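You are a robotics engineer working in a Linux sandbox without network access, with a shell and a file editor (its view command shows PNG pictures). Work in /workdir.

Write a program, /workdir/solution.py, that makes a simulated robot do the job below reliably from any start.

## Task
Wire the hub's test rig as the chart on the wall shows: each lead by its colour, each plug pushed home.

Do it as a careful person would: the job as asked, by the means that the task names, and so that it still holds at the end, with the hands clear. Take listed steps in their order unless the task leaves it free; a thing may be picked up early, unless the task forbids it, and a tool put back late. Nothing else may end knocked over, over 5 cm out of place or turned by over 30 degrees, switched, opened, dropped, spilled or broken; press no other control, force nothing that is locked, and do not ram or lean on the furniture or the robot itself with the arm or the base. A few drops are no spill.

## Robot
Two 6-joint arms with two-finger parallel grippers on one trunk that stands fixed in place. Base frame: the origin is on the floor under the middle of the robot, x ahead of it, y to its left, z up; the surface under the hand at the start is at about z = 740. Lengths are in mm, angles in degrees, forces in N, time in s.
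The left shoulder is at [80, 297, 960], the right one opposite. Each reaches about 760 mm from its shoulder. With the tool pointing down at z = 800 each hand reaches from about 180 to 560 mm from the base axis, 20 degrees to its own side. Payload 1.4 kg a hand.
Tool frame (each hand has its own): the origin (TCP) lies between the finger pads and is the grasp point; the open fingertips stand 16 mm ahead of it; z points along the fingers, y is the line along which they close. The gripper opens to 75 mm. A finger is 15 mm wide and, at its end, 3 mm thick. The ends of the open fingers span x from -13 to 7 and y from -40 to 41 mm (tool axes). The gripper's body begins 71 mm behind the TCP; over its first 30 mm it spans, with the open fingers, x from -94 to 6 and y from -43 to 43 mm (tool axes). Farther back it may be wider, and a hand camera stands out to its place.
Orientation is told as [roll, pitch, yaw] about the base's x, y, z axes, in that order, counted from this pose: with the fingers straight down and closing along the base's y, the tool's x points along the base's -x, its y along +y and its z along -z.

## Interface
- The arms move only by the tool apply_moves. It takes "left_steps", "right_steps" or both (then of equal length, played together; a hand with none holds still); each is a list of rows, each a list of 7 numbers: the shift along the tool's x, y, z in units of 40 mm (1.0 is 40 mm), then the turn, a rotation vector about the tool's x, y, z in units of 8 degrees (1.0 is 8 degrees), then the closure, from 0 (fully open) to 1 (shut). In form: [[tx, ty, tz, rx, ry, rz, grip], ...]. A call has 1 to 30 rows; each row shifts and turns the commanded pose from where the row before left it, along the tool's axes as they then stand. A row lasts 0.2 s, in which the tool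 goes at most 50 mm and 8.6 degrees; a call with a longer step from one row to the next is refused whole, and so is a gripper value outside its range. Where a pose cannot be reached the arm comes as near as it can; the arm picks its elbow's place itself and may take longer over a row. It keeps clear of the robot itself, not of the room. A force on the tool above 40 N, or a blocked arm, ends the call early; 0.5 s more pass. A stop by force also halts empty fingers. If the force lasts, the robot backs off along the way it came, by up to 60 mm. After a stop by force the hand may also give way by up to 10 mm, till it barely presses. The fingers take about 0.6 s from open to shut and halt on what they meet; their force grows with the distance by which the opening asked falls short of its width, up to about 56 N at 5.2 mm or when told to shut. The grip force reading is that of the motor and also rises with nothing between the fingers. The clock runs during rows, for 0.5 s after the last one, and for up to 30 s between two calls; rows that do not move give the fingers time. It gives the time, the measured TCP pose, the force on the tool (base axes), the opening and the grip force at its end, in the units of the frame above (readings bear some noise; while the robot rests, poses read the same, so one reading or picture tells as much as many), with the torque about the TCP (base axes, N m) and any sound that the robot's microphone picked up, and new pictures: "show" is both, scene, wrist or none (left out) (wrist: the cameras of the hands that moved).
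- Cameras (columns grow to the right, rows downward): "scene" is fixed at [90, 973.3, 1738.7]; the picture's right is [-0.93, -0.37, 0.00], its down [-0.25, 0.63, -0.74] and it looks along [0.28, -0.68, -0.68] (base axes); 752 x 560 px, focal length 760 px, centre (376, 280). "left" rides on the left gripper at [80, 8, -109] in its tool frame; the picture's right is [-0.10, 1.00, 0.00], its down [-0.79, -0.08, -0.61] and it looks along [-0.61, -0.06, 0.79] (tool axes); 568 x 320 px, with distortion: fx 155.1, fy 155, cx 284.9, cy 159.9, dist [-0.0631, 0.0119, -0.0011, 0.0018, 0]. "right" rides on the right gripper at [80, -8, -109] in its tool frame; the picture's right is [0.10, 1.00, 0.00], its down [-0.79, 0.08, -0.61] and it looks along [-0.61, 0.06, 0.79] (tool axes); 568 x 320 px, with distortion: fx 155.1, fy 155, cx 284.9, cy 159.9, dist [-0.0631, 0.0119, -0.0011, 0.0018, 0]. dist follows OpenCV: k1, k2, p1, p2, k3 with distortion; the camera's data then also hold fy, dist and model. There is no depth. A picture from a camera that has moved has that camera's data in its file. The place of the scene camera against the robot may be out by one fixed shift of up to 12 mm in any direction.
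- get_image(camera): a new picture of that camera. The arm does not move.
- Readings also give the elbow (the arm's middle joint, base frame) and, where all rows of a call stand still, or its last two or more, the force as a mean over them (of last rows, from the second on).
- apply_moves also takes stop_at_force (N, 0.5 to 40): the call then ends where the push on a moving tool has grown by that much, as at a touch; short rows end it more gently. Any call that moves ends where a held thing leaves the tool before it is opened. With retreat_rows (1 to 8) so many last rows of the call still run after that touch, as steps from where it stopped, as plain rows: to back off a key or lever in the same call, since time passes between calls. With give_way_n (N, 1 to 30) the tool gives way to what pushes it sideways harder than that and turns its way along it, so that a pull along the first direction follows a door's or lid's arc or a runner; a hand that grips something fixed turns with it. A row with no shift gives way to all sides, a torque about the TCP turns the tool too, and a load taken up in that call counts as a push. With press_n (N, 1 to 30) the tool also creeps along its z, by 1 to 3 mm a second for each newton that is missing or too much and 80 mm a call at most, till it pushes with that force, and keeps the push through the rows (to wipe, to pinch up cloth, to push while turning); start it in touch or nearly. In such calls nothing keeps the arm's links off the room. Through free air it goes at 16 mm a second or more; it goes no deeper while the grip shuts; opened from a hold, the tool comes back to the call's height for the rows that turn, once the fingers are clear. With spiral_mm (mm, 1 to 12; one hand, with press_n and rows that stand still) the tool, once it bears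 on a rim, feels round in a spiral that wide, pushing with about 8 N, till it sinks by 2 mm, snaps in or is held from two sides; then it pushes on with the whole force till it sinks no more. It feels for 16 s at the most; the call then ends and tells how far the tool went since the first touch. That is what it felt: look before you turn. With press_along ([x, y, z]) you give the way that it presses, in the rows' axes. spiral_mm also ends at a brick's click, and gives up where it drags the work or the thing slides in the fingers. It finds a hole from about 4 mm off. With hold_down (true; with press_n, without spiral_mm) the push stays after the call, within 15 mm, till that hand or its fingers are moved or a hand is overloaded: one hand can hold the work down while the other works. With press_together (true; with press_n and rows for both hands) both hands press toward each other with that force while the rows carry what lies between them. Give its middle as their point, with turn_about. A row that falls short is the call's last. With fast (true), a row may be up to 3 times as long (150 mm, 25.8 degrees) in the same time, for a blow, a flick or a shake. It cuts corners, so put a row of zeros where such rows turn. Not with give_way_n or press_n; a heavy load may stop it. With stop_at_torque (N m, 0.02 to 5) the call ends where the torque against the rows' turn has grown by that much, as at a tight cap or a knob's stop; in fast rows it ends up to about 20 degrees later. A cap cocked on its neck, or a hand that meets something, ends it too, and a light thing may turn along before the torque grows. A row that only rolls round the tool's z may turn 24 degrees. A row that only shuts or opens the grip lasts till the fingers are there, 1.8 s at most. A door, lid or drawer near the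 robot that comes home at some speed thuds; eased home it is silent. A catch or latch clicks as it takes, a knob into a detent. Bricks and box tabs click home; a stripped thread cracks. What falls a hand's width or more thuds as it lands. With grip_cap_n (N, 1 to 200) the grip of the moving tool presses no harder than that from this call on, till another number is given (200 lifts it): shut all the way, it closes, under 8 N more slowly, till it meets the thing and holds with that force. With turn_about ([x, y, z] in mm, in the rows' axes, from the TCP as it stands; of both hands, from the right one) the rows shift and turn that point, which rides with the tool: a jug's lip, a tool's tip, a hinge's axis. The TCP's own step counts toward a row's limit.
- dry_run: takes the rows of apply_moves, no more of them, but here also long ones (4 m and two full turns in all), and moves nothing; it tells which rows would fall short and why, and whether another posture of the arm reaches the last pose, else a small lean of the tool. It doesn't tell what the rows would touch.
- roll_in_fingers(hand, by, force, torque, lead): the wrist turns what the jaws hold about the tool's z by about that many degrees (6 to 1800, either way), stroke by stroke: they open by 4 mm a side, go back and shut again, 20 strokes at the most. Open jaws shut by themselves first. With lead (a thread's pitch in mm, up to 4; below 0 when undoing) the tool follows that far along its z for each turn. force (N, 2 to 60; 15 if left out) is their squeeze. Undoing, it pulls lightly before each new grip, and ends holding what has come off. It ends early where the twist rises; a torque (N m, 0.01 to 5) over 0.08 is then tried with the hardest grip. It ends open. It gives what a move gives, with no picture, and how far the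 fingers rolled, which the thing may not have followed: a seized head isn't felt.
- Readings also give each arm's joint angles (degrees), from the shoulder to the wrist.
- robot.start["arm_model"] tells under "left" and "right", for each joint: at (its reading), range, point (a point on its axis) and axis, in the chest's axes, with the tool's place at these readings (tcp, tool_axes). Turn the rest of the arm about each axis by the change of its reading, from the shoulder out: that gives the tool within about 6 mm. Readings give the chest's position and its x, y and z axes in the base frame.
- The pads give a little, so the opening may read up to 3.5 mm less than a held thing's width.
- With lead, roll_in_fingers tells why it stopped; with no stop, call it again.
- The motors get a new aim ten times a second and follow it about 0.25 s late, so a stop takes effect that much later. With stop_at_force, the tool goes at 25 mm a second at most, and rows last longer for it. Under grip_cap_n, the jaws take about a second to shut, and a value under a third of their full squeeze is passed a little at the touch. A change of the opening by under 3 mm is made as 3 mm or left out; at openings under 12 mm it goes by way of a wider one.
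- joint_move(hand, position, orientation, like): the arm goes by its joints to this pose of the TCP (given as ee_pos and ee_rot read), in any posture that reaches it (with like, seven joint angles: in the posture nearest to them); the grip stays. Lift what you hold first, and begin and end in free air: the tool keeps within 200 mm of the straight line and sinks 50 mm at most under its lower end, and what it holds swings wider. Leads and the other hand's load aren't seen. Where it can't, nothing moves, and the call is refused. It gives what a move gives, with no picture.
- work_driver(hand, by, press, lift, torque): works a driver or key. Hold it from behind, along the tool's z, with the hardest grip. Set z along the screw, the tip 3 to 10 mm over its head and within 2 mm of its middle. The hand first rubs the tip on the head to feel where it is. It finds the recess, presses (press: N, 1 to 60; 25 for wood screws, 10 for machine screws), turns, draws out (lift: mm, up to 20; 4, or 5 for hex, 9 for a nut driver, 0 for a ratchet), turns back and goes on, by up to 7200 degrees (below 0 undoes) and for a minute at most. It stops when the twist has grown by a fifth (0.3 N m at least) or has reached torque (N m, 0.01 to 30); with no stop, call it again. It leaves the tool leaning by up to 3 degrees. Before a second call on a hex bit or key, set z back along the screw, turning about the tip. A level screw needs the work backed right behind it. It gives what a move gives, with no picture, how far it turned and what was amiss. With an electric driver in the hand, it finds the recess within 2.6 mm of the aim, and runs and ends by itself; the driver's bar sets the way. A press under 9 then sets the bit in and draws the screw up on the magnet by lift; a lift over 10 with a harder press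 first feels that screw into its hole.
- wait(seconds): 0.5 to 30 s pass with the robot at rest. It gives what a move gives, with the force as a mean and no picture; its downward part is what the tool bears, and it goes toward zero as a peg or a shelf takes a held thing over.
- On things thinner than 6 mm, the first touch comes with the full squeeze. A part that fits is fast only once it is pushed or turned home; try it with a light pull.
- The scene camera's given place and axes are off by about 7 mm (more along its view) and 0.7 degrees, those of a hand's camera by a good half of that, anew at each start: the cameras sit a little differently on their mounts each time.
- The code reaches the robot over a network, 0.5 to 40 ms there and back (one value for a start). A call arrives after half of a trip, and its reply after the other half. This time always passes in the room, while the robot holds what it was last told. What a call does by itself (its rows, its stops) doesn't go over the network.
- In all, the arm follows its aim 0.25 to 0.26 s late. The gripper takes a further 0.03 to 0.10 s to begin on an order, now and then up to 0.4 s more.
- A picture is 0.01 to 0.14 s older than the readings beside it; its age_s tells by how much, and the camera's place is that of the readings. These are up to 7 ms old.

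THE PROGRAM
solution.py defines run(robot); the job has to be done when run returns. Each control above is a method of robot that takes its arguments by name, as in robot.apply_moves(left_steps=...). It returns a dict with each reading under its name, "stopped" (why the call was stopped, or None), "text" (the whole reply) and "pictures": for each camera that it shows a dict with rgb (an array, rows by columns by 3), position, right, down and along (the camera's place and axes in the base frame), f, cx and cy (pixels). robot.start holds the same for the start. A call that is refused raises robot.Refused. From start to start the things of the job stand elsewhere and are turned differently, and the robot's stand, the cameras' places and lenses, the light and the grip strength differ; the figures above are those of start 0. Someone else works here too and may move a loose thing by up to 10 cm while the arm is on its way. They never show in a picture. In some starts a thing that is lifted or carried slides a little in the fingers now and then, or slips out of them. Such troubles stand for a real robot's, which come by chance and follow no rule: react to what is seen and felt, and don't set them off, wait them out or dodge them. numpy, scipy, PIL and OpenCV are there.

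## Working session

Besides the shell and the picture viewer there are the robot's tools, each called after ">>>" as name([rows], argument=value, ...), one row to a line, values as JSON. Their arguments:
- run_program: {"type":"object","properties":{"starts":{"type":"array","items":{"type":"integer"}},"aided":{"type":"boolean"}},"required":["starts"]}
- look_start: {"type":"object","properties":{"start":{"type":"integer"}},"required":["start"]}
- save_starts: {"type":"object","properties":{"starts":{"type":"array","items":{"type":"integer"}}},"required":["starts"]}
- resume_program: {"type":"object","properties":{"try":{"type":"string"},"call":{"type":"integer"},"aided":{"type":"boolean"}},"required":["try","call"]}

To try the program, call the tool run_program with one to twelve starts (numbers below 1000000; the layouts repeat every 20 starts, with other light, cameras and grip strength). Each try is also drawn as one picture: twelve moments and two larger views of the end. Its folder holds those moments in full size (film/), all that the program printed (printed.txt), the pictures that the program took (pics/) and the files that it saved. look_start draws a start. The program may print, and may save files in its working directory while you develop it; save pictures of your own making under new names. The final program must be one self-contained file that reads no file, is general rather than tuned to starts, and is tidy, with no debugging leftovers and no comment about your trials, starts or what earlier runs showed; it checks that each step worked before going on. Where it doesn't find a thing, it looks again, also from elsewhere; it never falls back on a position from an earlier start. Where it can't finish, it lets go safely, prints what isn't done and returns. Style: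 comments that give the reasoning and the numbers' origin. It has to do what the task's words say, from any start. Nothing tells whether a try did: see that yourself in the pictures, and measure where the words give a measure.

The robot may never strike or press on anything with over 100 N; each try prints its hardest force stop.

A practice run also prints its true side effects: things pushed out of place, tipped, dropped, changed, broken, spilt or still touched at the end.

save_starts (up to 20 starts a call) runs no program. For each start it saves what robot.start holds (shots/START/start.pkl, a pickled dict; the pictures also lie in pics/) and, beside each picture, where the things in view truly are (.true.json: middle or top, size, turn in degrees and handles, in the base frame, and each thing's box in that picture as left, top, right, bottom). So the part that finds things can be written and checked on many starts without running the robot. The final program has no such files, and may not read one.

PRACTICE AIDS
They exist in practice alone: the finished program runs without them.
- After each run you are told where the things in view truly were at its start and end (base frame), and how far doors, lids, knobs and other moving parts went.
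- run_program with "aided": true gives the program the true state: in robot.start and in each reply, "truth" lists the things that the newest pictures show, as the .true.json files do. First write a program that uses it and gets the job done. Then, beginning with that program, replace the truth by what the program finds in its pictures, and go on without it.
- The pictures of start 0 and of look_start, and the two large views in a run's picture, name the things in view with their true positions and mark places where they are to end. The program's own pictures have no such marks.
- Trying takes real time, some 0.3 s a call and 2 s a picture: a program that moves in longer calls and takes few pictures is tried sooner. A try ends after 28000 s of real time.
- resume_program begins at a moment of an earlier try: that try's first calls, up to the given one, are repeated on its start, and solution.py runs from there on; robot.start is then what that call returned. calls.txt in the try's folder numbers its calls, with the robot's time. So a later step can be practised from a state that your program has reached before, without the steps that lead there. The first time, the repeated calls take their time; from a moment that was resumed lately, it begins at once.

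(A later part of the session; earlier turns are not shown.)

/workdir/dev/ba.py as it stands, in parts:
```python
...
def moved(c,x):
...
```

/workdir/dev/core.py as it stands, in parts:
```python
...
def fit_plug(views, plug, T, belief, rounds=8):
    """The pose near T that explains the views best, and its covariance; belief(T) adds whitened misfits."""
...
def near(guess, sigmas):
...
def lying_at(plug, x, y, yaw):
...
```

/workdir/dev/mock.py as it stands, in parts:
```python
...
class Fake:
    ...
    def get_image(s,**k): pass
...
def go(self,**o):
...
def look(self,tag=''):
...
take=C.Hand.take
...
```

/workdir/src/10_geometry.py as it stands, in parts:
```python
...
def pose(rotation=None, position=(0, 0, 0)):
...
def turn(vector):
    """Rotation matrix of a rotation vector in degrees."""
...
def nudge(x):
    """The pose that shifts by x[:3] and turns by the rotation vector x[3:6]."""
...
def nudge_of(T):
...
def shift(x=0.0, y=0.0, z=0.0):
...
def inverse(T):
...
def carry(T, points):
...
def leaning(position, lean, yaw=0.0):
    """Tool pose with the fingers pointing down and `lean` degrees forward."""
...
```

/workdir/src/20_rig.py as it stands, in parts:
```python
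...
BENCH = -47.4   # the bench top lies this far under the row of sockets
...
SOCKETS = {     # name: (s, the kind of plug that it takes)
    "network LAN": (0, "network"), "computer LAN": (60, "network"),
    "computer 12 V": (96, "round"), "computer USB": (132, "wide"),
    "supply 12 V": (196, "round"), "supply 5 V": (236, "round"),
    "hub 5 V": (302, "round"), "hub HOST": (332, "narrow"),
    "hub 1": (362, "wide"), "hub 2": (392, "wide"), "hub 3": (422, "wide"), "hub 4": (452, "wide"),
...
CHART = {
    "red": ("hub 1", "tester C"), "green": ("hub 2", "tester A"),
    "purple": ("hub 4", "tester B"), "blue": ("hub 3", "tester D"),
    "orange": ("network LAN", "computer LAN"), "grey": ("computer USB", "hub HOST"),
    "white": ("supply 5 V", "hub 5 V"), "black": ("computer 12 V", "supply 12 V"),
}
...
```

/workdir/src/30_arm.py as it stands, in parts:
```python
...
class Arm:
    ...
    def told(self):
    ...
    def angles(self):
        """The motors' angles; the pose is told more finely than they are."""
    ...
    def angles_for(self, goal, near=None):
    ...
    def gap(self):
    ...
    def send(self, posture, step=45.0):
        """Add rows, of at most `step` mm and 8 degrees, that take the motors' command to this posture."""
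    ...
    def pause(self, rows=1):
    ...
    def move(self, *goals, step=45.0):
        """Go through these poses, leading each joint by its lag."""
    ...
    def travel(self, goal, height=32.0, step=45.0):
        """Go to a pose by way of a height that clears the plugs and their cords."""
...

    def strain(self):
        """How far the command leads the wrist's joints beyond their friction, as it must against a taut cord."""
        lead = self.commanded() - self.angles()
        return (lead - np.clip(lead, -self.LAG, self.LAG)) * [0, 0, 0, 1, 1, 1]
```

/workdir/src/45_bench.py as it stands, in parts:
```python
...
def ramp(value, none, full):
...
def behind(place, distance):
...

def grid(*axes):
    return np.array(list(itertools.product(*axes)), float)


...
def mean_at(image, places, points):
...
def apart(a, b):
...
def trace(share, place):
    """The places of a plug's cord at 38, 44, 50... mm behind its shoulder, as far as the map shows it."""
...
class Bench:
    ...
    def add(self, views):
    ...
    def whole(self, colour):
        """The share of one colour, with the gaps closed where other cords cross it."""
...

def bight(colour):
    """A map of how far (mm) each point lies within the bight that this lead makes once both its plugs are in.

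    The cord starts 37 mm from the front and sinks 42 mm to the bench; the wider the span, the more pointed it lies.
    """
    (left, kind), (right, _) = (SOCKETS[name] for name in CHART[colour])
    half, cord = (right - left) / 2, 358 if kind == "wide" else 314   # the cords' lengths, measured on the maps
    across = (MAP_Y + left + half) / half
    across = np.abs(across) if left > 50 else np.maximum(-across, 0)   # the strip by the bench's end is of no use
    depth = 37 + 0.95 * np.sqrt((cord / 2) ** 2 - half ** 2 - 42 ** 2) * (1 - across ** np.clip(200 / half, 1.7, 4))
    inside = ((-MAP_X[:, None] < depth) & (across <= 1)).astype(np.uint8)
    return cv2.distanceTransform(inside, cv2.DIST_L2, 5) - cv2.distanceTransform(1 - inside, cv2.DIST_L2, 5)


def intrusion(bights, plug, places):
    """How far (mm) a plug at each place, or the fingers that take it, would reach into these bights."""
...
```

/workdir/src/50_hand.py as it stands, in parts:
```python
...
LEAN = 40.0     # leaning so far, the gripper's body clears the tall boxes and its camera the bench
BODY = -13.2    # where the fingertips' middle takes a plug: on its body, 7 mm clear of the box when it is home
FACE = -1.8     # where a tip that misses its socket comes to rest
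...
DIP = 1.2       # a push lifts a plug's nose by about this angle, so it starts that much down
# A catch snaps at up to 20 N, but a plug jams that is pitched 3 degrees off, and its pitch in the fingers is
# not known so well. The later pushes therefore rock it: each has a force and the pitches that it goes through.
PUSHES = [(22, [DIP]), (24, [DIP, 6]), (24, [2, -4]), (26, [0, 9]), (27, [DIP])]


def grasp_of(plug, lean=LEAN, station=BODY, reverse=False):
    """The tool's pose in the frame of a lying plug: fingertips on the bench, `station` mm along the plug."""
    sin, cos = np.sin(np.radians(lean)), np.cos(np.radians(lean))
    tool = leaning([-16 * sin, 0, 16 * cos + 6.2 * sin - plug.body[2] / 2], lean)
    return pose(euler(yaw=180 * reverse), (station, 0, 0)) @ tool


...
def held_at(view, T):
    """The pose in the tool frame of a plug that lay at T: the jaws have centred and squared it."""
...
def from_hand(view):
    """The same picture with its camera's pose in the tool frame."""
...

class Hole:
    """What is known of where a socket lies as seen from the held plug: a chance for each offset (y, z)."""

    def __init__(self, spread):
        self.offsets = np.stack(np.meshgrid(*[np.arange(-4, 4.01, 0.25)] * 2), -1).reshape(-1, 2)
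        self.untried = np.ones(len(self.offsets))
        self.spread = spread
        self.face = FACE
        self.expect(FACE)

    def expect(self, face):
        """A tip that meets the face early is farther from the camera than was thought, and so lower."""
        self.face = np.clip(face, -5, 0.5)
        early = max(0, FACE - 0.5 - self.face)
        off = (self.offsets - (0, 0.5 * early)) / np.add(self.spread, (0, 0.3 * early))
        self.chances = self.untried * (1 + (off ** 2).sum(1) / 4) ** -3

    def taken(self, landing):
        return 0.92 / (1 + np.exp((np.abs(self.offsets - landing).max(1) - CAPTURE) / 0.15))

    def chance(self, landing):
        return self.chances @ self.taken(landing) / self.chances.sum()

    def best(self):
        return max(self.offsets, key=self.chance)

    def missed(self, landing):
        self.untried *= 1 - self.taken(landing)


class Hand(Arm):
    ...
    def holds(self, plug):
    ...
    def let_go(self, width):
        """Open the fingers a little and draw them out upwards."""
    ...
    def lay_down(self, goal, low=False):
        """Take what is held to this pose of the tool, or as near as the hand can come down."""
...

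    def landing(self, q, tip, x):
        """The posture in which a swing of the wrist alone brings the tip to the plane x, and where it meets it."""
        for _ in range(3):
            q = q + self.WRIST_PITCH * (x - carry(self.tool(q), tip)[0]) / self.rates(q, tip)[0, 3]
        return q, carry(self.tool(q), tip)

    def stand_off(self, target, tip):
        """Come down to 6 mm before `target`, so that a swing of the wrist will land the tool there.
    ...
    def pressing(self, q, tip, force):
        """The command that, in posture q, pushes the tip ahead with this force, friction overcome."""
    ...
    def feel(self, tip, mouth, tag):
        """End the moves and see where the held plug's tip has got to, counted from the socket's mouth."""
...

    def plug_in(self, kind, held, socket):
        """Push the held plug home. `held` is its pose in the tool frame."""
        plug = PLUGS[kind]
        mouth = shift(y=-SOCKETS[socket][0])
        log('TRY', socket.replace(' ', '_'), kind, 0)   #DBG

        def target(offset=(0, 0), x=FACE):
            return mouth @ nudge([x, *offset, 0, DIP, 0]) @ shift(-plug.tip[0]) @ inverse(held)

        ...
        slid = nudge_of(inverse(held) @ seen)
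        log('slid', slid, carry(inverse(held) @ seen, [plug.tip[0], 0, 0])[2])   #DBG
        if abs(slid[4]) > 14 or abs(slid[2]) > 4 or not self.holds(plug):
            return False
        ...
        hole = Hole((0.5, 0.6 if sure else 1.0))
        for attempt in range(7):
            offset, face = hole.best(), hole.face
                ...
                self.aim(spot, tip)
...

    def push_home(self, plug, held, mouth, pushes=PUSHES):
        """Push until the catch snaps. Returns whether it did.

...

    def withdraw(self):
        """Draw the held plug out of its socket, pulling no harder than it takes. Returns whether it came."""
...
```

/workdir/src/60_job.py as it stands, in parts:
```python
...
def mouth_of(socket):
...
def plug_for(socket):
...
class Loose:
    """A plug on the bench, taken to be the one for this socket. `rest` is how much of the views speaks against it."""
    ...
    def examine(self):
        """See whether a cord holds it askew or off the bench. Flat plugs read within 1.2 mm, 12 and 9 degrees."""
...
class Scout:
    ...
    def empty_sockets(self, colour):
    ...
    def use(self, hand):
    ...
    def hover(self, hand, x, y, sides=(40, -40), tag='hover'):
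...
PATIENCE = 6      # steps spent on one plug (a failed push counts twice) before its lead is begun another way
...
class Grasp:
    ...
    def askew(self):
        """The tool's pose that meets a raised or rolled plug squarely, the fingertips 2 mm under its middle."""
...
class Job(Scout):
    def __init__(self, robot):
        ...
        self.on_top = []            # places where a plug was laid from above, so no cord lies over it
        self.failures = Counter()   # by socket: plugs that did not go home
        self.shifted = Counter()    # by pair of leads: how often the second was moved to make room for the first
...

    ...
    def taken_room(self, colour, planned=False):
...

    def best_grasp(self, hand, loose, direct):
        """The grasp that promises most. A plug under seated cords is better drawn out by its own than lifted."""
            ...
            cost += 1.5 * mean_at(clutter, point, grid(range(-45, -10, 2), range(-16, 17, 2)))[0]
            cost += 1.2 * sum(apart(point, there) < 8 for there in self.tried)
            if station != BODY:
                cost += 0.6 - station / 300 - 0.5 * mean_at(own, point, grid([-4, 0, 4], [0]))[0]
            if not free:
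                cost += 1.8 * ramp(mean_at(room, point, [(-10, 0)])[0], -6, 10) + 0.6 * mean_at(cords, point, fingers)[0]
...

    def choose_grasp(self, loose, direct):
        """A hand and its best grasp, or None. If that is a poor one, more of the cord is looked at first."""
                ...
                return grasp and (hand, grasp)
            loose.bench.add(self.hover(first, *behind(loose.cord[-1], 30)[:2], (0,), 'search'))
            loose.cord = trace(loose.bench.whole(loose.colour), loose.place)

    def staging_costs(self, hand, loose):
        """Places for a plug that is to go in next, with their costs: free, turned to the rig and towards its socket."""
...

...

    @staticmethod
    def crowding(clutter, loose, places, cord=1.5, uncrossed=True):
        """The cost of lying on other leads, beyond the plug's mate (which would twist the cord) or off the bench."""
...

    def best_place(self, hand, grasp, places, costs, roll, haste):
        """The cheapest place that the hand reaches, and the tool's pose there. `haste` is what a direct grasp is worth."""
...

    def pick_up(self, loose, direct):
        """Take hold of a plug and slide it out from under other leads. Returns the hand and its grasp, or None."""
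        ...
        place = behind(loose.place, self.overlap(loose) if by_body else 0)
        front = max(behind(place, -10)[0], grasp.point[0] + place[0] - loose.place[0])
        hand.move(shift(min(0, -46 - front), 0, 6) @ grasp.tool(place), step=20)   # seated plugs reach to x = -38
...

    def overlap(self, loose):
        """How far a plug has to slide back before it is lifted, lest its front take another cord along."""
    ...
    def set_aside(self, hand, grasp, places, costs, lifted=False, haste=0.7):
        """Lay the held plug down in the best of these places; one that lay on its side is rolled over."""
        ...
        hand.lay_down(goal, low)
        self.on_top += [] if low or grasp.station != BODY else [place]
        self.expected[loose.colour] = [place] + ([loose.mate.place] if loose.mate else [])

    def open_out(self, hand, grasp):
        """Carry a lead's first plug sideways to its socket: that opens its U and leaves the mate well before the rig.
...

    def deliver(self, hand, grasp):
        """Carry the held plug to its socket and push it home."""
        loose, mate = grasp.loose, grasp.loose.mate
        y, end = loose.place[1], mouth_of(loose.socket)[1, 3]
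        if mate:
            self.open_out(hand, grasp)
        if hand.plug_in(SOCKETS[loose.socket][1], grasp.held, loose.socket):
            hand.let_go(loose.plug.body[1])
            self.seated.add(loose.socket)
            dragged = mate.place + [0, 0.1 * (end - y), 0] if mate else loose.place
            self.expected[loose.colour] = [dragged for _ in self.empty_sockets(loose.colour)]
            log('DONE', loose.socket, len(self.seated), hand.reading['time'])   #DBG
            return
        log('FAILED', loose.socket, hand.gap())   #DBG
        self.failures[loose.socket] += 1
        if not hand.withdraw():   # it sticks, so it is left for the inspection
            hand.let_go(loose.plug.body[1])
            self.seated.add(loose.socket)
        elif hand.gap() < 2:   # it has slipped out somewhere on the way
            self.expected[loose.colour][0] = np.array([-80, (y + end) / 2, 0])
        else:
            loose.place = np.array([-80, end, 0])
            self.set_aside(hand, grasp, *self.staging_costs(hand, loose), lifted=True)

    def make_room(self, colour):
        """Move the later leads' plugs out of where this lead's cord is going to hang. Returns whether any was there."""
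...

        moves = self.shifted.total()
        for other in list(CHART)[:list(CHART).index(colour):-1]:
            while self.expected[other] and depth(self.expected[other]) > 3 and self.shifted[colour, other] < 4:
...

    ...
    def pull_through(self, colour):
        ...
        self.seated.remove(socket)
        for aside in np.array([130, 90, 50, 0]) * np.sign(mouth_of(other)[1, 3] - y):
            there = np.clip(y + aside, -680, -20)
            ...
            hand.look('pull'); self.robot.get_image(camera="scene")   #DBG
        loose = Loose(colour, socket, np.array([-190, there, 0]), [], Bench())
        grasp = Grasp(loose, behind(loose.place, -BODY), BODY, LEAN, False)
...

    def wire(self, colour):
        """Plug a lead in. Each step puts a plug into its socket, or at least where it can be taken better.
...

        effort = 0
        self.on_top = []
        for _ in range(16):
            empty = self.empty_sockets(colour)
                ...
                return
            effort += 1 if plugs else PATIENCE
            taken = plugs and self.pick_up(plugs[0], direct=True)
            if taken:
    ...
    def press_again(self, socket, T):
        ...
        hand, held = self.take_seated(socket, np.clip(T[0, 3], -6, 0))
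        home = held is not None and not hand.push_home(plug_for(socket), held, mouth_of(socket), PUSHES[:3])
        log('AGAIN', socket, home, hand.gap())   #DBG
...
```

```bash
cd /workdir && python3 - <<'EOF'
def sub(p,old,new,end=None):
    s=open(p).read()
    if end is None:
        assert s.count(old)==1,(old,s.count(old)); s=s.replace(old,new)
    else:
        i=s.index(old); j=s.index(end,i); s=s[:i]+new+s[j:]
    open(p,'w').write(s)
H='src/50_hand.py'; J='src/60_job.py'
sub(H,"# A catch snaps at up to 20 N",'''# A catch snaps at up to 20 N, but a plug jams that is pitched 3 degrees off, and its pitch in the fingers is
# not known so well. The later pushes therefore rock it: each has a force and the pitches that it goes through.
PUSHES = [(22, [0]), (22, [0, -6]), (22, [0, 6]), (23, [-3, -11]), (26, [0])]
STRAIGHT = [PUSHES[0], PUSHES[-1]]
''',"\n\ndef grasp_of")
sub(H,"class Hole:",'''class Hole:
    """What is known of where a socket lies as seen from the held plug: a chance for each offset (y, z).

    `risen` is how far above its reckoned place a picture shows the tip. That
    is an illusion more often than not, but the plug may have slid in the fingers.
    """

    def __init__(self, risen):
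        self.offsets = grid(np.arange(-3, 3.01, 0.25), np.arange(-5, 5.01, 0.25))
        self.untried = np.ones(len(self.offsets))
        self.risen = risen
        self.expect(FACE)

    def expect(self, face):
        """A tip that meets the face early is farther from the camera than was thought, and so lower."""
        self.face, self.chances = np.clip(face, -5, 0.5), 0
        early = max(0, FACE - 0.5 - self.face)
        for weight, height, spread in ((1, 0, 0.6), (0.3 * ramp(abs(self.risen), 1, 2), -self.risen, 0.9)):
            off = (self.offsets - (0, height + 0.5 * early)) / (0.5, spread + 0.3 * early)
            self.chances = self.chances + weight * self.untried * (1 + (off ** 2).sum(1) / 4) ** -3

''',"    def taken(self")
sub(H,"    def plug_in(self, kind, held, socket):",'''    def bring(self, plug, held, mouth):
        """Carry the held plug before a socket. Returns whether it is still held, and no cord holds the hand back."""
        self.travel(shift(FACE - plug.tip[0] - 16, 0, 20) @ mouth @ inverse(held), step=35)
        self.look('far')
        return self.holds(plug) and not self.held_back()

    def plug_in(self, plug, held, mouth):
        """Find the socket with the held plug and push it home. `held` is the plug's pose in the tool frame."""
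        def target(offset=(0, 0), x=FACE):
            return mouth @ nudge([x, *offset, 0, DIP, 0]) @ shift(-plug.tip[0]) @ inverse(held)

        view = self.stand_off(target(), carry(held, [plug.tip[0], 0, 0]))
        seen = fit_plug([from_hand(view)], plug, held, near(held, [2, 0.5, 2.5, 0.5, 5, 1]))[0]
        slid = nudge_of(inverse(held) @ seen)
        log('slid', slid, carry(inverse(held) @ seen, [plug.tip[0], 0, 0])[2])   #DBG
        if abs(slid[4]) > 14 or abs(slid[2]) > 4 or not self.holds(plug):
            return False
        held = held @ nudge(slid * [0, 0.6, 0.2, 0, 0.2, 0.5])   # the shares that agree with where sockets are then felt
        tip = carry(held, [plug.tip[0], 0, 0])
        hole = Hole(carry(inverse(held) @ seen, [plug.tip[0], 0, 0])[2])
''',"        for attempt in range(7):")
sub(H,"    def push_home(self",'''    def shove(self, tip, spot, orientations, force):
        """Push the tip towards a spot with this force, while the tool turns about it through these orientations.

        The command runs some 200 mm ahead of the soft arm for that. It comes
        back within the same call, or the arm would be taken to be blocked.
        """
        postures = [self.angles_for(pose(axes, spot - axes @ tip), self.angles()) for axes in orientations]
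        self.send(self.pressing(postures[0], tip, force), 25 if len(postures) == 1 else 45)
        if len(postures) == 1:
            self.pause(2)
        else:
            self.send(self.pressing(postures[1], tip, force), 7)
        self.send(self.pressing(postures[-1], tip, 1.5), 45)
        return self.go()

    def push_home(self, plug, held, mouth, pushes=PUSHES):
        """Push until the catch snaps. Returns whether it did."""
        tip, home = carry(held, [plug.tip[0], 0, 0]), mouth @ inverse(held)
        first = place = carry(inverse(mouth) @ self.tool(), tip)
        # A plug that enters with the hand too high hangs nose down in the fingers, by 2 degrees to the millimetre.
        droop = 2 * (first[2] - np.clip(first[2], -0.7, 0.7))
        self.heard = ""
        for count, (force, pitches) in enumerate(pushes):
            spot = carry(mouth, place + [0.6 * (plug.tip[0] - place[0]), 0, 0])
            pitches = DIP - droop + np.multiply(pitches, -1 if droop < 0 else 1)
            steady = self.shove(tip, spot, [turn([0, pitch, 0]) @ home[:3, :3] for pitch in pitches], force)
            place = self.feel(tip, mouth, 'push')
            if "snap" in self.heard:
                if len(pitches) > 1 or not steady:   # a plug that is not square snaps up to 3 mm short of home
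                    self.shove(tip, carry(mouth, place + [2, 0, 0]), [self.tool()[:3, :3]], force)
                    self.feel(tip, mouth, 'last')   #DBG
                return True
            skidded = np.abs(place - first)[1:].max() > 3 or place[0] < first[0] - 1.5
            given_way = place[0] > plug.tip[0] + 3.5   # in the fingers, which would meet the box next
            if skidded or given_way or count > 1 and place[0] < first[0] + 0.5:
                break
        return False

''',"    def withdraw(self)")
sub(H,"    def landing(self, q, tip, x):",'''    def aloft(self, tool, z):
        """This pose of the tool raised to height z, and tilted as far as the wrist needs that there; or None."""
        tilts = (pose(turn([0, -tilt, 0]) @ tool[:3, :3], (*tool[:2, 3], z)) for tilt in (0, 15, 30, 45, 60))
        return next(filter(self.reaches, tilts), None)

    def hoist(self, over, drop):
        """Lift the held lead, which will hang `drop` deep, clear of all, and let its end down under the pose `over`.

        It leaves the bench slowly, so that it swings little. It comes down
        slowly, so that the bench stops the swing where that is lowest.
        """
        here, touch = self.tool(self.bound_for), BENCH + drop
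        for tool, z, step in ((here, touch - 100, 25), (here, touch + 20, 10), (here, touch + 110, 20),
                              (over, touch + 110, 20), (over, touch + 30, 20), (over, touch - 25, 6)):
            goal = self.aloft(tool, z)
            if goal is not None:
                self.move(goal, step=step)
            self.look('pull')   #DBG
        self.robot.get_image(camera="scene")   #DBG

    def landing(self, q, tip, x):''')
sub('src/30_arm.py',"    def strain(self):",'''    def held_back(self):
        """Whether something keeps the tool from its command; by itself it stays under 12 mm from it sideways."""
        return np.linalg.norm((self.command - self.told())[:2, 3]) > 22

    def strain(self):''')

sub(J,"    def deliver(self, hand, grasp):",'''    def deliver(self, hand, grasp):
        """Carry the held plug to its socket and push it home, or else lay it down again."""
        loose, mate, mouth = grasp.loose, grasp.loose.mate, mouth_of(grasp.loose.socket)
        y, end = loose.place[1], mouth[1, 3]
        log('TRY', loose.socket.replace(' ', '_'), SOCKETS[loose.socket][1], 0)   #DBG
        if mate:
            self.open_out(hand, grasp)
        if hand.bring(loose.plug, grasp.held, mouth):
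            home = hand.plug_in(loose.plug, grasp.held, mouth)
            log('DONE' if home else 'FAILED', loose.socket, len(self.seated) + 1, hand.reading['time'] if home else hand.gap())   #DBG
            if home or not hand.withdraw():   # one that sticks half way is left to the inspection
                hand.let_go(loose.plug.body[1])
                self.seated.add(loose.socket)
                dragged = mate.place + [0, 0.1 * (end - y), 0] if mate else loose.place
                self.expected[loose.colour] = [dragged for _ in self.empty_sockets(loose.colour)]
                return
            loose.place = np.array([-80, end, 0])
        else: log('FAILED', 'caught', hand.gap())   #DBG
        self.failures[loose.socket] += 1
        if hand.gap() < 2:   # it has slipped out somewhere on the way
            self.expected[loose.colour][0] = np.array([-80, (y + end) / 2, 0])
        else:
            self.set_aside(hand, grasp, *self.staging_costs(hand, loose), lifted=True)

''',"    def make_room(self")
sub(J,'''        moves = self.shifted.total()
''','''        if colour == "orange":   # there is no room beside that one, so what lies under it is lifted out afterwards
            return False
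        moves = self.shifted.total()
''')
sub(J,"        for aside in np.array([130, 90, 50, 0])",'''        there = np.clip(y + 100 * np.sign(mouth_of(other)[1, 3] - y), -680, -40)
        hand.move(leaning([-70, y, 60], LEAN), leaning([-120, y, 150], LEAN), step=25)
        hand.hoist(leaning([-155, there, 0], LEAN), cord_length(colour) + 10)
        hand.move(leaning([-170, y, 130], LEAN), step=25)
''',"        loose = Loose(colour, socket, np.array([-190")
sub(J,"    def wire(self, colour):",'''    def is_buried(self, loose):
        """Whether a plug lies under a seated cord's bight."""
        return (intrusion(self.taken_room(loose.colour), loose.plug, loose.place)[0] > 8
                and not any(apart(loose.place, place) < 45 for place in self.on_top))

    def lift_out(self, plugs):
        """Take a loose lead by the middle of its cord, lift it clear of what lies over it and lay it down in the open."""
        hand, colour = self.active, plugs[0].colour
        for _ in range(2):
            self.follow_cords(hand, plugs)
            grasps = [self.best_grasp(hand, loose, direct=False, lifting=True) for loose in plugs]
            grasp = min(filter(None, grasps), key=lambda grasp: grasp.cost, default=None)
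            if grasp and grasp.cost < 1.2:
                break
        log('LIFT', grasp and (grasp.station, grasp.lean, grasp.reverse, grasp.cost, grasp.point), [len(p.cord) for p in plugs])   #DBG
        if not grasp or not self.close_on(hand, grasp):
            return False
        found = self.best_place(hand, grasp, *self.landing_costs(grasp, plugs), roll=0, haste=0.2)
        place, goal = found or (grasp.place, grasp.tool(grasp.place))
        self.expected[colour] = [moved(loose.place, grasp.place, place)[0] for loose in plugs]
        log('LAND', self.expected[colour], goal[:3, 3])   #DBG
        # The plugs hang nearly under the hand, which draws back as it comes down, so that they point at the rig.
        hand.hoist(shift(min(100, -90 - goal[0, 3])) @ goal, cord_length(colour) + 30 + grasp.station)
        hand.lay_down(goal)
        self.on_top += self.expected[colour]
        return True

    def wire(self, colour):''')
sub(J,"        effort = 0\n        self.on_top = []\n","        effort, lifts = 0, 0\n        self.on_top, self.staged = [], []\n")
sub(J,'''            effort += 1 if plugs else PATIENCE
''','''            if len(empty) == 2 and (lifts < 3 and any(map(self.is_buried, plugs)) or effort > 3 + 4 * lifts):
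                lifts += 1
                if self.lift_out(plugs):
                    continue
            effort += 1 if plugs else PATIENCE
''')
sub(J,"mouth_of(socket), PUSHES[:3])","mouth_of(socket), STRAIGHT)")
sub(J,"        self.failures = Counter()","        self.staged = []            # places where a plug was laid to be taken again\n        self.failures = Counter()")
sub(J,"for there in self.tried)\n        return places","for there in self.tried + self.staged)\n        return places")
sub(J,"        self.on_top += [] if low","        self.staged.append(place)\n        self.on_top += [] if low")
sub(J,"    def best_grasp(self, hand, loose, direct):","    def best_grasp(self, hand, loose, direct, lifting=False):")
sub(J,'''            if station != BODY:
                cost += 0.6 - station / 300 - 0.5 * mean_at(own, point, grid([-4, 0, 4], [0]))[0]
''','''            if lifting:   # the nearer to the cord's middle, the better the lead hangs
                cost += 1.3 + station / 150
            elif station != BODY:
                cost += 0.6 - station / 300
            if station != BODY:
                cost -= 0.5 * mean_at(own, point, grid([-4, 0, 4], [0]))[0]
''')
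sub(J,"            loose.bench.add(self.hover(first, *behind",'''            self.follow_cords(first, [loose])

    def follow_cords(self, hand, plugs):
        """Look at where the map of these plugs' cords ends, and trace them further."""
        end = behind(np.mean([loose.cord[-1] for loose in plugs], 0) * [1, 1, len(plugs) == 1], 30 * len(plugs))
        plugs[0].bench.add(self.hover(hand, max(end[0], -250), end[1], (0,), 'search'))
        for loose in plugs:
            loose.cord = trace(loose.bench.whole(loose.colour), loose.place)

''',"    def staging_costs(self")
sub(J,"    @staticmethod\n    def crowding",'''    def landing_costs(self, grasp, plugs):
        """Places for the held lead's plug when the lead is laid down as it lay, with their costs for both plugs."""
        loose = grasp.loose
        middle = np.mean([mouth_of(name)[1, 3] for name in CHART[loose.colour]])
        skew = np.degrees(np.angle(sum(np.exp(1j * np.radians(plug.place[2])) for plug in plugs)))
        places = grid(range(-70, -215, -10), middle + np.arange(-160, 161, 8), grasp.place[2] - skew * np.array([1, 0.5, 0]))
        room, clutter, costs = self.taken_room(loose.colour, True), loose.bench.clutter(plugs), 0
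        for plug in plugs:
            its = moved(plug.place, grasp.place, places)
            costs += np.abs(its - [-110, middle, 0]) @ [1 / 300, 1 / 400, 1 / 200]
            costs += np.clip(intrusion(room, plug.plug, its) + 15, 0, 40) / 30
            costs += self.crowding(clutter, plug, its, cord=1, uncrossed=False)
        return places, costs

    @staticmethod
    def crowding''')
sub(J,"    def pick_up(self, loose, direct):",'''    def close_on(self, hand, grasp):
        """Come down and shut the fingers. Returns whether they hold what they were meant to."""
        loose, goal, by_body = grasp.loose, grasp.tool(grasp.place), grasp.station == BODY
        if by_body and (loose.askew or grasp.direct and self.failures[loose.socket] % 2):
            view = self.use(hand).take(goal, grasp.width + 9, grasp.height + 2, 4, grasp.askew())
        else:
            view = self.use(hand).take(goal, grasp.width + 12, grasp.height + loose.raised, 5 if by_body else 2.2)
        # The width between the fingers tells the plug's kind better than the pictures do. A cord reads under 4 mm.
        felt = [(socket, plug) for socket in [loose.socket] + self.empty_sockets(loose.colour)
                for plug in postures(socket) if by_body and view and hand.holds(plug)]
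        log('shut', view is not None, hand.gap(), view and view.tool[2, 3] - goal[2, 3])   #DBG
        if felt:
            loose.socket, loose.plug = felt[0]
            grasp.held = held_at(view, shift(*view.dragged) @ lying_at(loose.plug, *loose.place))
            grasp.direct &= view.tool[2, 3] - goal[2, 3] < 2.2 and loose.plug is plug_for(loose.socket)
            return True
        self.tried.append(grasp.point)
        if by_body and view and hand.gap() < 3:
            self.phantoms.append(loose.place)
        if by_body or not view or hand.gap() > 4:
            hand.let_go(max(grasp.width, hand.gap()))
            return False
        return True

    def pick_up(self, loose, direct):
        """Take hold of a plug and slide it out from under other leads. Returns the hand and its grasp, or None."""
        loose.examine()
        hand, grasp = self.choose_grasp(loose, direct) or (None, None)
        if not grasp:
            log('NO GRASP')   #DBG
            self.phantoms.append(loose.place)
            return None
        log('GRASP', hand.side, (grasp.station, grasp.lean, grasp.reverse), grasp.cost, 'askew' * loose.askew)   #DBG
        if not self.close_on(hand, grasp):
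            return None
        place = behind(loose.place, self.overlap(loose) if grasp.station == BODY else 0)
''',"        front = max(behind(place, -10)")
B='src/45_bench.py'
sub(B,"def grid(*axes):",'''def moved(place, before, after):
    """Where a place comes to if it is carried along with a thing that goes from `before` to each of `after`."""
    after = np.reshape(after, (-1, 3))
    spin = after[:, 2] - before[2]
    there = after[:, 0] + 1j * after[:, 1] + complex(*(place - before)[:2]) * np.exp(1j * np.radians(spin))
    return np.c_[there.real, there.imag, (place[2] + spin + 180) % 360 - 180]


def grid(*axes):''')
sub(B,"def bight(colour):",'''def cord_length(colour):
    """The length of a lead's cord between the plugs, as measured on the maps."""
    return 358 if SOCKETS[CHART[colour][0]][1] == "wide" else 314


def bight(colour):''')
sub(B,'''    (left, kind), (right, _) = (SOCKETS[name] for name in CHART[colour])
    half, cord = (right - left) / 2, 358 if kind == "wide" else 314   # the cords' lengths, measured on the maps
''','''    left, right = (SOCKETS[name][0] for name in CHART[colour])
    half, cord = (right - left) / 2, cord_length(colour)
''')
EOF
bash dev/build.sh; cat src/10_geometry.py | sed -n 1,70p; sed -n 1,75p src/20_rig.py; cat dev/mock.py
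```

```text
import copy
import itertools
from collections import Counter

import cv2
import numpy as np
from PIL import Image, ImageDraw, ImageFont
from scipy.optimize import least_squares
from scipy.spatial.transform import Rotation

# ------------------------------------------------------------------ geometry
# Poses are 4 x 4 matrices, lengths are mm and angles degrees. The "rig frame"
# has its origin in the middle of the first socket, x into the boxes' common
# front, y to the left and z up.

FINGERS_DOWN = np.diag([-1.0, 1.0, -1.0])


def pose(rotation=None, position=(0, 0, 0)):
    T = np.eye(4)
    T[:3, :3] = np.eye(3) if rotation is None else rotation
    T[:3, 3] = position
    return T


def turn(vector):
    """Rotation matrix of a rotation vector in degrees."""
    return cv2.Rodrigues(np.radians(np.asarray(vector, float)))[0]


def turn_of(rotation):
    return Rotation.from_matrix(rotation[:3, :3]).as_rotvec(degrees=True)


def nudge(x):
    """The pose that shifts by x[:3] and turns by the rotation vector x[3:6]."""
    return pose(turn(x[3:6]), x[:3])


def nudge_of(T):
    return np.r_[T[:3, 3], turn_of(T)]


def shift(x=0.0, y=0.0, z=0.0):
    return pose(position=(x, y, z))


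def inverse(T):
    return pose(T[:3, :3].T, -T[:3, :3].T @ T[:3, 3])


def carry(T, points):
    return np.asarray(points, float) @ T[:3, :3].T + T[:3, 3]


def euler(roll=0.0, pitch=0.0, yaw=0.0):
    return Rotation.from_euler("xyz", [roll, pitch, yaw], degrees=True).as_matrix()


def leaning(position, lean, yaw=0.0):
    """Tool pose with the fingers pointing down and `lean` degrees forward."""
    return pose(euler(0, -lean, yaw) @ FINGERS_DOWN, position)


def heading(T):
    """Which way a pose's x axis points, seen from above."""
    return np.degrees(np.arctan2(T[1, 0], T[0, 0]))


def blur(image, sigma):
# ------------------------------------------------------------------- the rig
# The rig's make: five boxes screwed to one plate, their fronts flush and all
# sockets in one row. The numbers were measured from close pictures (good to
# 0.2 mm); "s" is the distance to the right of the first socket, so y = -s.

BENCH = -47.4   # the bench top lies this far under the row of sockets
WALL = 157.0    # and the chart this far behind the fronts

SOCKETS = {     # name: (s, the kind of plug that it takes)
    "network LAN": (0, "network"), "computer LAN": (60, "network"),
    "computer 12 V": (96, "round"), "computer USB": (132, "wide"),
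    "supply 12 V": (196, "round"), "supply 5 V": (236, "round"),
    "hub 5 V": (302, "round"), "hub HOST": (332, "narrow"),
    "hub 1": (362, "wide"), "hub 2": (392, "wide"), "hub 3": (422, "wide"), "hub 4": (452, "wide"),
    "tester A": (533, "narrow"), "tester B": (569, "narrow"),
    "tester C": (605, "narrow"), "tester D": (641, "narrow"),
}
# Each lead's sockets as the chart shows them, the left one first. The leads are done in this order: a wide
# span draws its cord close to the rig, which leaves the most room for the leads that wait behind it.
CHART = {
    "red": ("hub 1", "tester C"), "green": ("hub 2", "tester A"),
    "purple": ("hub 4", "tester B"), "blue": ("hub 3", "tester D"),
    "orange": ("network LAN", "computer LAN"), "grey": ("computer USB", "hub HOST"),
    "white": ("supply 5 V", "hub 5 V"), "black": ("computer 12 V", "supply 12 V"),
}
MOUTHS = {"network": (13.2, 9.4), "round": (6.2, 6.2), "wide": (13.0, 5.4), "narrow": (9.2, 3.4)}
FRONTS = [      # left, right, bottom, top, grey of the paint, grey of the print
    (-22, 24, -43, 38, 180, 35), (41, 152, -43, 49, 46, 200), (172, 260, -43, 78, 85, 205),
    (283.5, 470, -15, 39, 118, 35), (503, 669, -43, 79, 60, 205),
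]
DISPLAYS = [(180.2, 254.0, 34.1, 57.9), (520.0, 653.5, 34.1, 57.9)]
LABELS = [      # text, middle (s, z), width, height
    ("NETWORK", 0.23, 31.46, 39.6, 5.7), ("LAN", 0.58, 17.61, 23.8, 8.6),
    ("TEST COMPUTER", 96.87, 41.47, 97.4, 8.4), ("LAN", 60.37, 17.63, 23.9, 8.7),
    ("12 V", 96.34, 17.84, 25.1, 8.7), ("USB", 131.98, 17.78, 24.3, 8.8),
    ("POWER SUPPLY", 217.45, 71.51, 78.0, 7.1), ("12 V", 196.28, 17.69, 25.1, 8.7),
    ("5 V", 236.11, 17.61, 23.3, 11.0), ("DESK HUB", 376.93, 31.52, 67.0, 9.3),
    ("5 V", 302.0, 17.64, 23.4, 10.9), ("HOST", 332.1, 17.64, 25.2, 6.5),
    ("1", 360.79, 17.6, 5.3, 10.9), ("2", 391.49, 17.71, 7.9, 10.9),
    ("3", 421.54, 17.67, 7.7, 10.9), ("4", 451.59, 17.53, 9.1, 11.1),
    ("LOAD TESTER", 586.41, 71.49, 90.3, 9.5), ("A", 532.5, 17.42, 10.9, 11.2),
    ("B", 568.62, 17.67, 9.6, 10.9), ("C", 604.49, 17.71, 10.0, 11.0), ("D", 640.58, 17.66, 9.6, 10.8),
]
STRIP = (-70.0, 720.0, -60.0, 120.0)   # the part of the front plane that is looked at


def draw_front():
    """The rig's front as a grey drawing, 4 pixels to the mm."""
    image = np.full((int(4 * (STRIP[3] - STRIP[2])), int(4 * (STRIP[1] - STRIP[0]))), 120, np.float32)
    s = STRIP[0] + (np.arange(image.shape[1]) + 0.5) / 4
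    z = STRIP[3] - (np.arange(image.shape[0]) + 0.5) / 4

    def paint(cover, grey):
        image[:] += np.clip(cover, 0, 1) * (grey - image)

    def box(left, right, bottom, top):
        across = np.clip(4 * np.minimum(s - left, right - s) + 0.5, 0, 1)
        return np.outer(np.clip(4 * np.minimum(z - bottom, top - z) + 0.5, 0, 1), across)

    for *edges, grey, _ in FRONTS:
        paint(box(*edges), grey)
    for left, right, bottom, top in DISPLAYS:
        paint(box(left - 1, right + 1, bottom - 1, top + 1), 35)
        paint(box(left, right, bottom, top), 133)
    for at, kind in SOCKETS.values():
        for rim, grey in ((0.9, 105), (0, 35)):
            w, h = np.array(MOUTHS[kind]) / 2 + rim
            disc = 4 * (w - np.hypot(s - at, z[:, None])) + 0.5
            paint(disc if kind == "round" else box(at - w, at + w, -h, h), grey)
    font = ImageFont.load_default(100)
    for text, at, level, width, height in LABELS:
        sheet = Image.new("L", (1100, 160))
        ImageDraw.Draw(sheet).text((20, 10), text, 255, font, stroke_width=3)
        word = np.asarray(sheet.crop(sheet.getbbox()), np.float32) / 255
        u = ((s - at) / width + 0.5) * word.shape[1] + 9.5
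# mock.py batch start seed : runs the job's logic against recorded pictures and an ideal arm, to catch errors
from data import *
import time, dbg, copy, random
class RR: n=0; truth=None
dbg.R=RR; dbg.out=open('/tmp/mock.txt','w')
batch,s=sys.argv[1:3]; run=f'{batch}_start{s}'; random.seed(int(sys.argv[3]))
start=pickle.load(open(f'/workdir/shots/{int(s)%20}/start.pkl','rb'))
class Fake:
    Refused=RuntimeError
    def __init__(s): s.start=start
    def get_image(s,**k): pass
V=views(run,['scan'],0,36); clock=[0]
def go(self,**o):
    for r in self.rows: assert np.linalg.norm(r[:3])*40<=50 and np.linalg.norm(r[3:6])*8<=8.6 and 0<=r[6]<=1,r
    clock[0]+=0.2*len(self.rows)+0.5*bool(self.rows); self.rows=[]; RR.n+=1
    q=self.commanded(); T=self.chain.forward(q)[0]; r=dict(self.reading); sd=self.side
    r[sd+'_ee_pos']=T[:3,3].tolist(); r[sd+'_ee_rot']=C.Rotation.from_matrix(T[:3,:3]@C.FINGERS_DOWN).as_euler('xyz',degrees=True).tolist()
    j=np.zeros(7); j[C.JOINTS]=q; r[sd+'_joint angles']=j.tolist(); r[sd+'_opening']=max(self.opening,self.width); r['time']=clock[0]
    self.reading=r; self.bound_for=q
    if random.random()<0.3: self.heard+='snap'
    return True
def look(self,tag=''):
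    self.go(); v=copy.copy(min(V,key=lambda v:np.linalg.norm(v.tool[:3,3]-self.tool()[:3,3])+(80 if v.tool[0,3]<-120 else 0)))
    if tag not in('hover','search','inspect'): v.tool=self.tool(); v.T=v.tool@self.mount()
    return v
take=C.Hand.take
def take2(self,goal,opening,*a,**k):
    self.width=0; v=take(self,goal,opening,*a,**k)
    w=opening-(9 if len(a)>2 or len(a)==1 else 12); self.width=(w-0.9 if w>5 else 1)+(3 if random.random()<0.2 else 0); self.go(); return v
C.Hand.go=go; C.Hand.look=look; C.Hand.take=take2; C.Hand.width=0
pi=C.Hand.plug_in
def plug_in(self,kind,held,socket):
    pi(self,kind,held,socket); return self.push_home(C.PLUGS[kind],held,C.mouth_of(socket)) and random.random()<0.9
C.Hand.plug_in=plug_in
J=C.Job(Fake())
for h in (J.left,J.right):
    k=[v for v in V if v.side==h.side][-1]; h.state=k.state.copy(); h.rig=k.rig@C.inverse(C.nudge(k.state[12:]))
B=C.Bench().add(V)
def survey():
    for colour,sockets in C.CHART.items():
        J.expected[colour]=[np.array([-100.0,C.mouth_of(n)[1,3],0]) for n in sockets]
        J.expected[colour]=J.spots(B,colour) or J.expected[colour]
J.survey=survey; J.find_rig=lambda:True; C.TIME_LIMIT=int(sys.argv[4]); C.FORCE+=['purple','white','red','orange']
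import cProfile,pstats
t=time.time(); cProfile.run('J.work(); J.finish()','/tmp/prof'); print('cpu',time.time()-t,'clock',clock)
pstats.Stats('/tmp/prof').sort_stats('cumtime').print_stats(32)
```

```bash
cd /workdir && ls dev src && cat dev/mock.py && wc -l src/*.py
```

```text
dev:
__pycache__
a.png
b.png
ba.pkl
ba.py
build.sh
core.py
data.py
dbg.py
drv.py
entry.pkl
entry.py
exp.py
far.py
fitf.py
fitp.py
fitw.py
free.py
full.py
geo.py
gm.py
inh.py
insp.py
maps.pkl
maps.py
meas.py
mock.py
mont.py
mos.py
pitch.py
plugs.py
pulls.py
pushes.py
reach.py
rec.py
sc0.png
sc12.png
sc16.png
sc4.png
sc8.png
seg.py
show.py
sid.py
sid2.py
smoke.py
story.py
t.py
t1.py
t2.py
tex.png
tex2.pkl
tries.py
when.py

src:
05_debug.py
10_geometry.py
20_rig.py
30_arm.py
40_plugs.py
45_bench.py
50_hand.py
60_job.py
# mock.py batch start seed : runs the job's logic against recorded pictures and an ideal arm, to catch errors
from data import *
import time, dbg, copy, random
class RR: n=0; truth=None
dbg.R=RR; dbg.out=open('/tmp/mock.txt','w')
batch,s=sys.argv[1:3]; run=f'{batch}_start{s}'; random.seed(int(sys.argv[3]))
start=pickle.load(open(f'/workdir/shots/{int(s)%20}/start.pkl','rb'))
class Fake:
    Refused=RuntimeError
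    def __init__(s): s.start=start
    def get_image(s,**k): pass
V=views(run,['scan'],0,36); clock=[0]
def go(self,**o):
    for r in self.rows: assert np.linalg.norm(r[:3])*40<=50 and np.linalg.norm(r[3:6])*8<=8.6 and 0<=r[6]<=1,r
    clock[0]+=0.2*len(self.rows)+0.5*bool(self.rows); self.rows=[]; RR.n+=1
    q=self.commanded(); T=self.chain.forward(q)[0]; r=dict(self.reading); sd=self.side
    r[sd+'_ee_pos']=T[:3,3].tolist(); r[sd+'_ee_rot']=C.Rotation.from_matrix(T[:3,:3]@C.FINGERS_DOWN).as_euler('xyz',degrees=True).tolist()
    j=np.zeros(7); j[C.JOINTS]=q; r[sd+'_joint angles']=j.tolist(); r[sd+'_opening']=max(self.opening,self.width); r['time']=clock[0]
    self.reading=r; self.bound_for=q
    if random.random()<0.3: self.heard+='snap'
    return True
def look(self,tag=''):
    self.go(); v=copy.copy(min(V,key=lambda v:np.linalg.norm(v.tool[:3,3]-self.tool()[:3,3])+(80 if v.tool[0,3]<-120 else 0)))
    if tag not in('hover','search','inspect'): v.tool=self.tool(); v.T=v.tool@self.mount()
    return v
take=C.Hand.take
def take2(self,goal,opening,*a,**k):
    self.width=0; v=take(self,goal,opening,*a,**k)
    w=opening-(9 if len(a)>2 or len(a)==1 else 12); self.width=(w-0.9 if w>5 else 1)+(3 if random.random()<0.2 else 0); self.go(); return v
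C.Hand.go=go; C.Hand.look=look; C.Hand.take=take2; C.Hand.width=0
pi=C.Hand.plug_in
def plug_in(self,kind,held,socket):
    pi(self,kind,held,socket); return self.push_home(C.PLUGS[kind],held,C.mouth_of(socket)) and random.random()<0.9
C.Hand.plug_in=plug_in
J=C.Job(Fake())
for h in (J.left,J.right):
    k=[v for v in V if v.side==h.side][-1]; h.state=k.state.copy(); h.rig=k.rig@C.inverse(C.nudge(k.state[12:]))
B=C.Bench().add(V)
def survey():
    for colour,sockets in C.CHART.items():
        J.expected[colour]=[np.array([-100.0,C.mouth_of(n)[1,3],0]) for n in sockets]
        J.expected[colour]=J.spots(B,colour) or J.expected[colour]
J.survey=survey; J.find_rig=lambda:True; C.TIME_LIMIT=int(sys.argv[4]); C.FORCE+=['purple','white','red','orange']
import cProfile,pstats
t=time.time(); cProfile.run('J.work(); J.finish()','/tmp/prof'); print('cpu',time.time()-t,'clock',clock)
pstats.Stats('/tmp/prof').sort_stats('cumtime').print_stats(32)
     2 src/05_debug.py
   118 src/10_geometry.py
   216 src/20_rig.py
   316 src/30_arm.py
   167 src/40_plugs.py
   224 src/45_bench.py
   348 src/50_hand.py
   686 src/60_job.py
  2077 total
```

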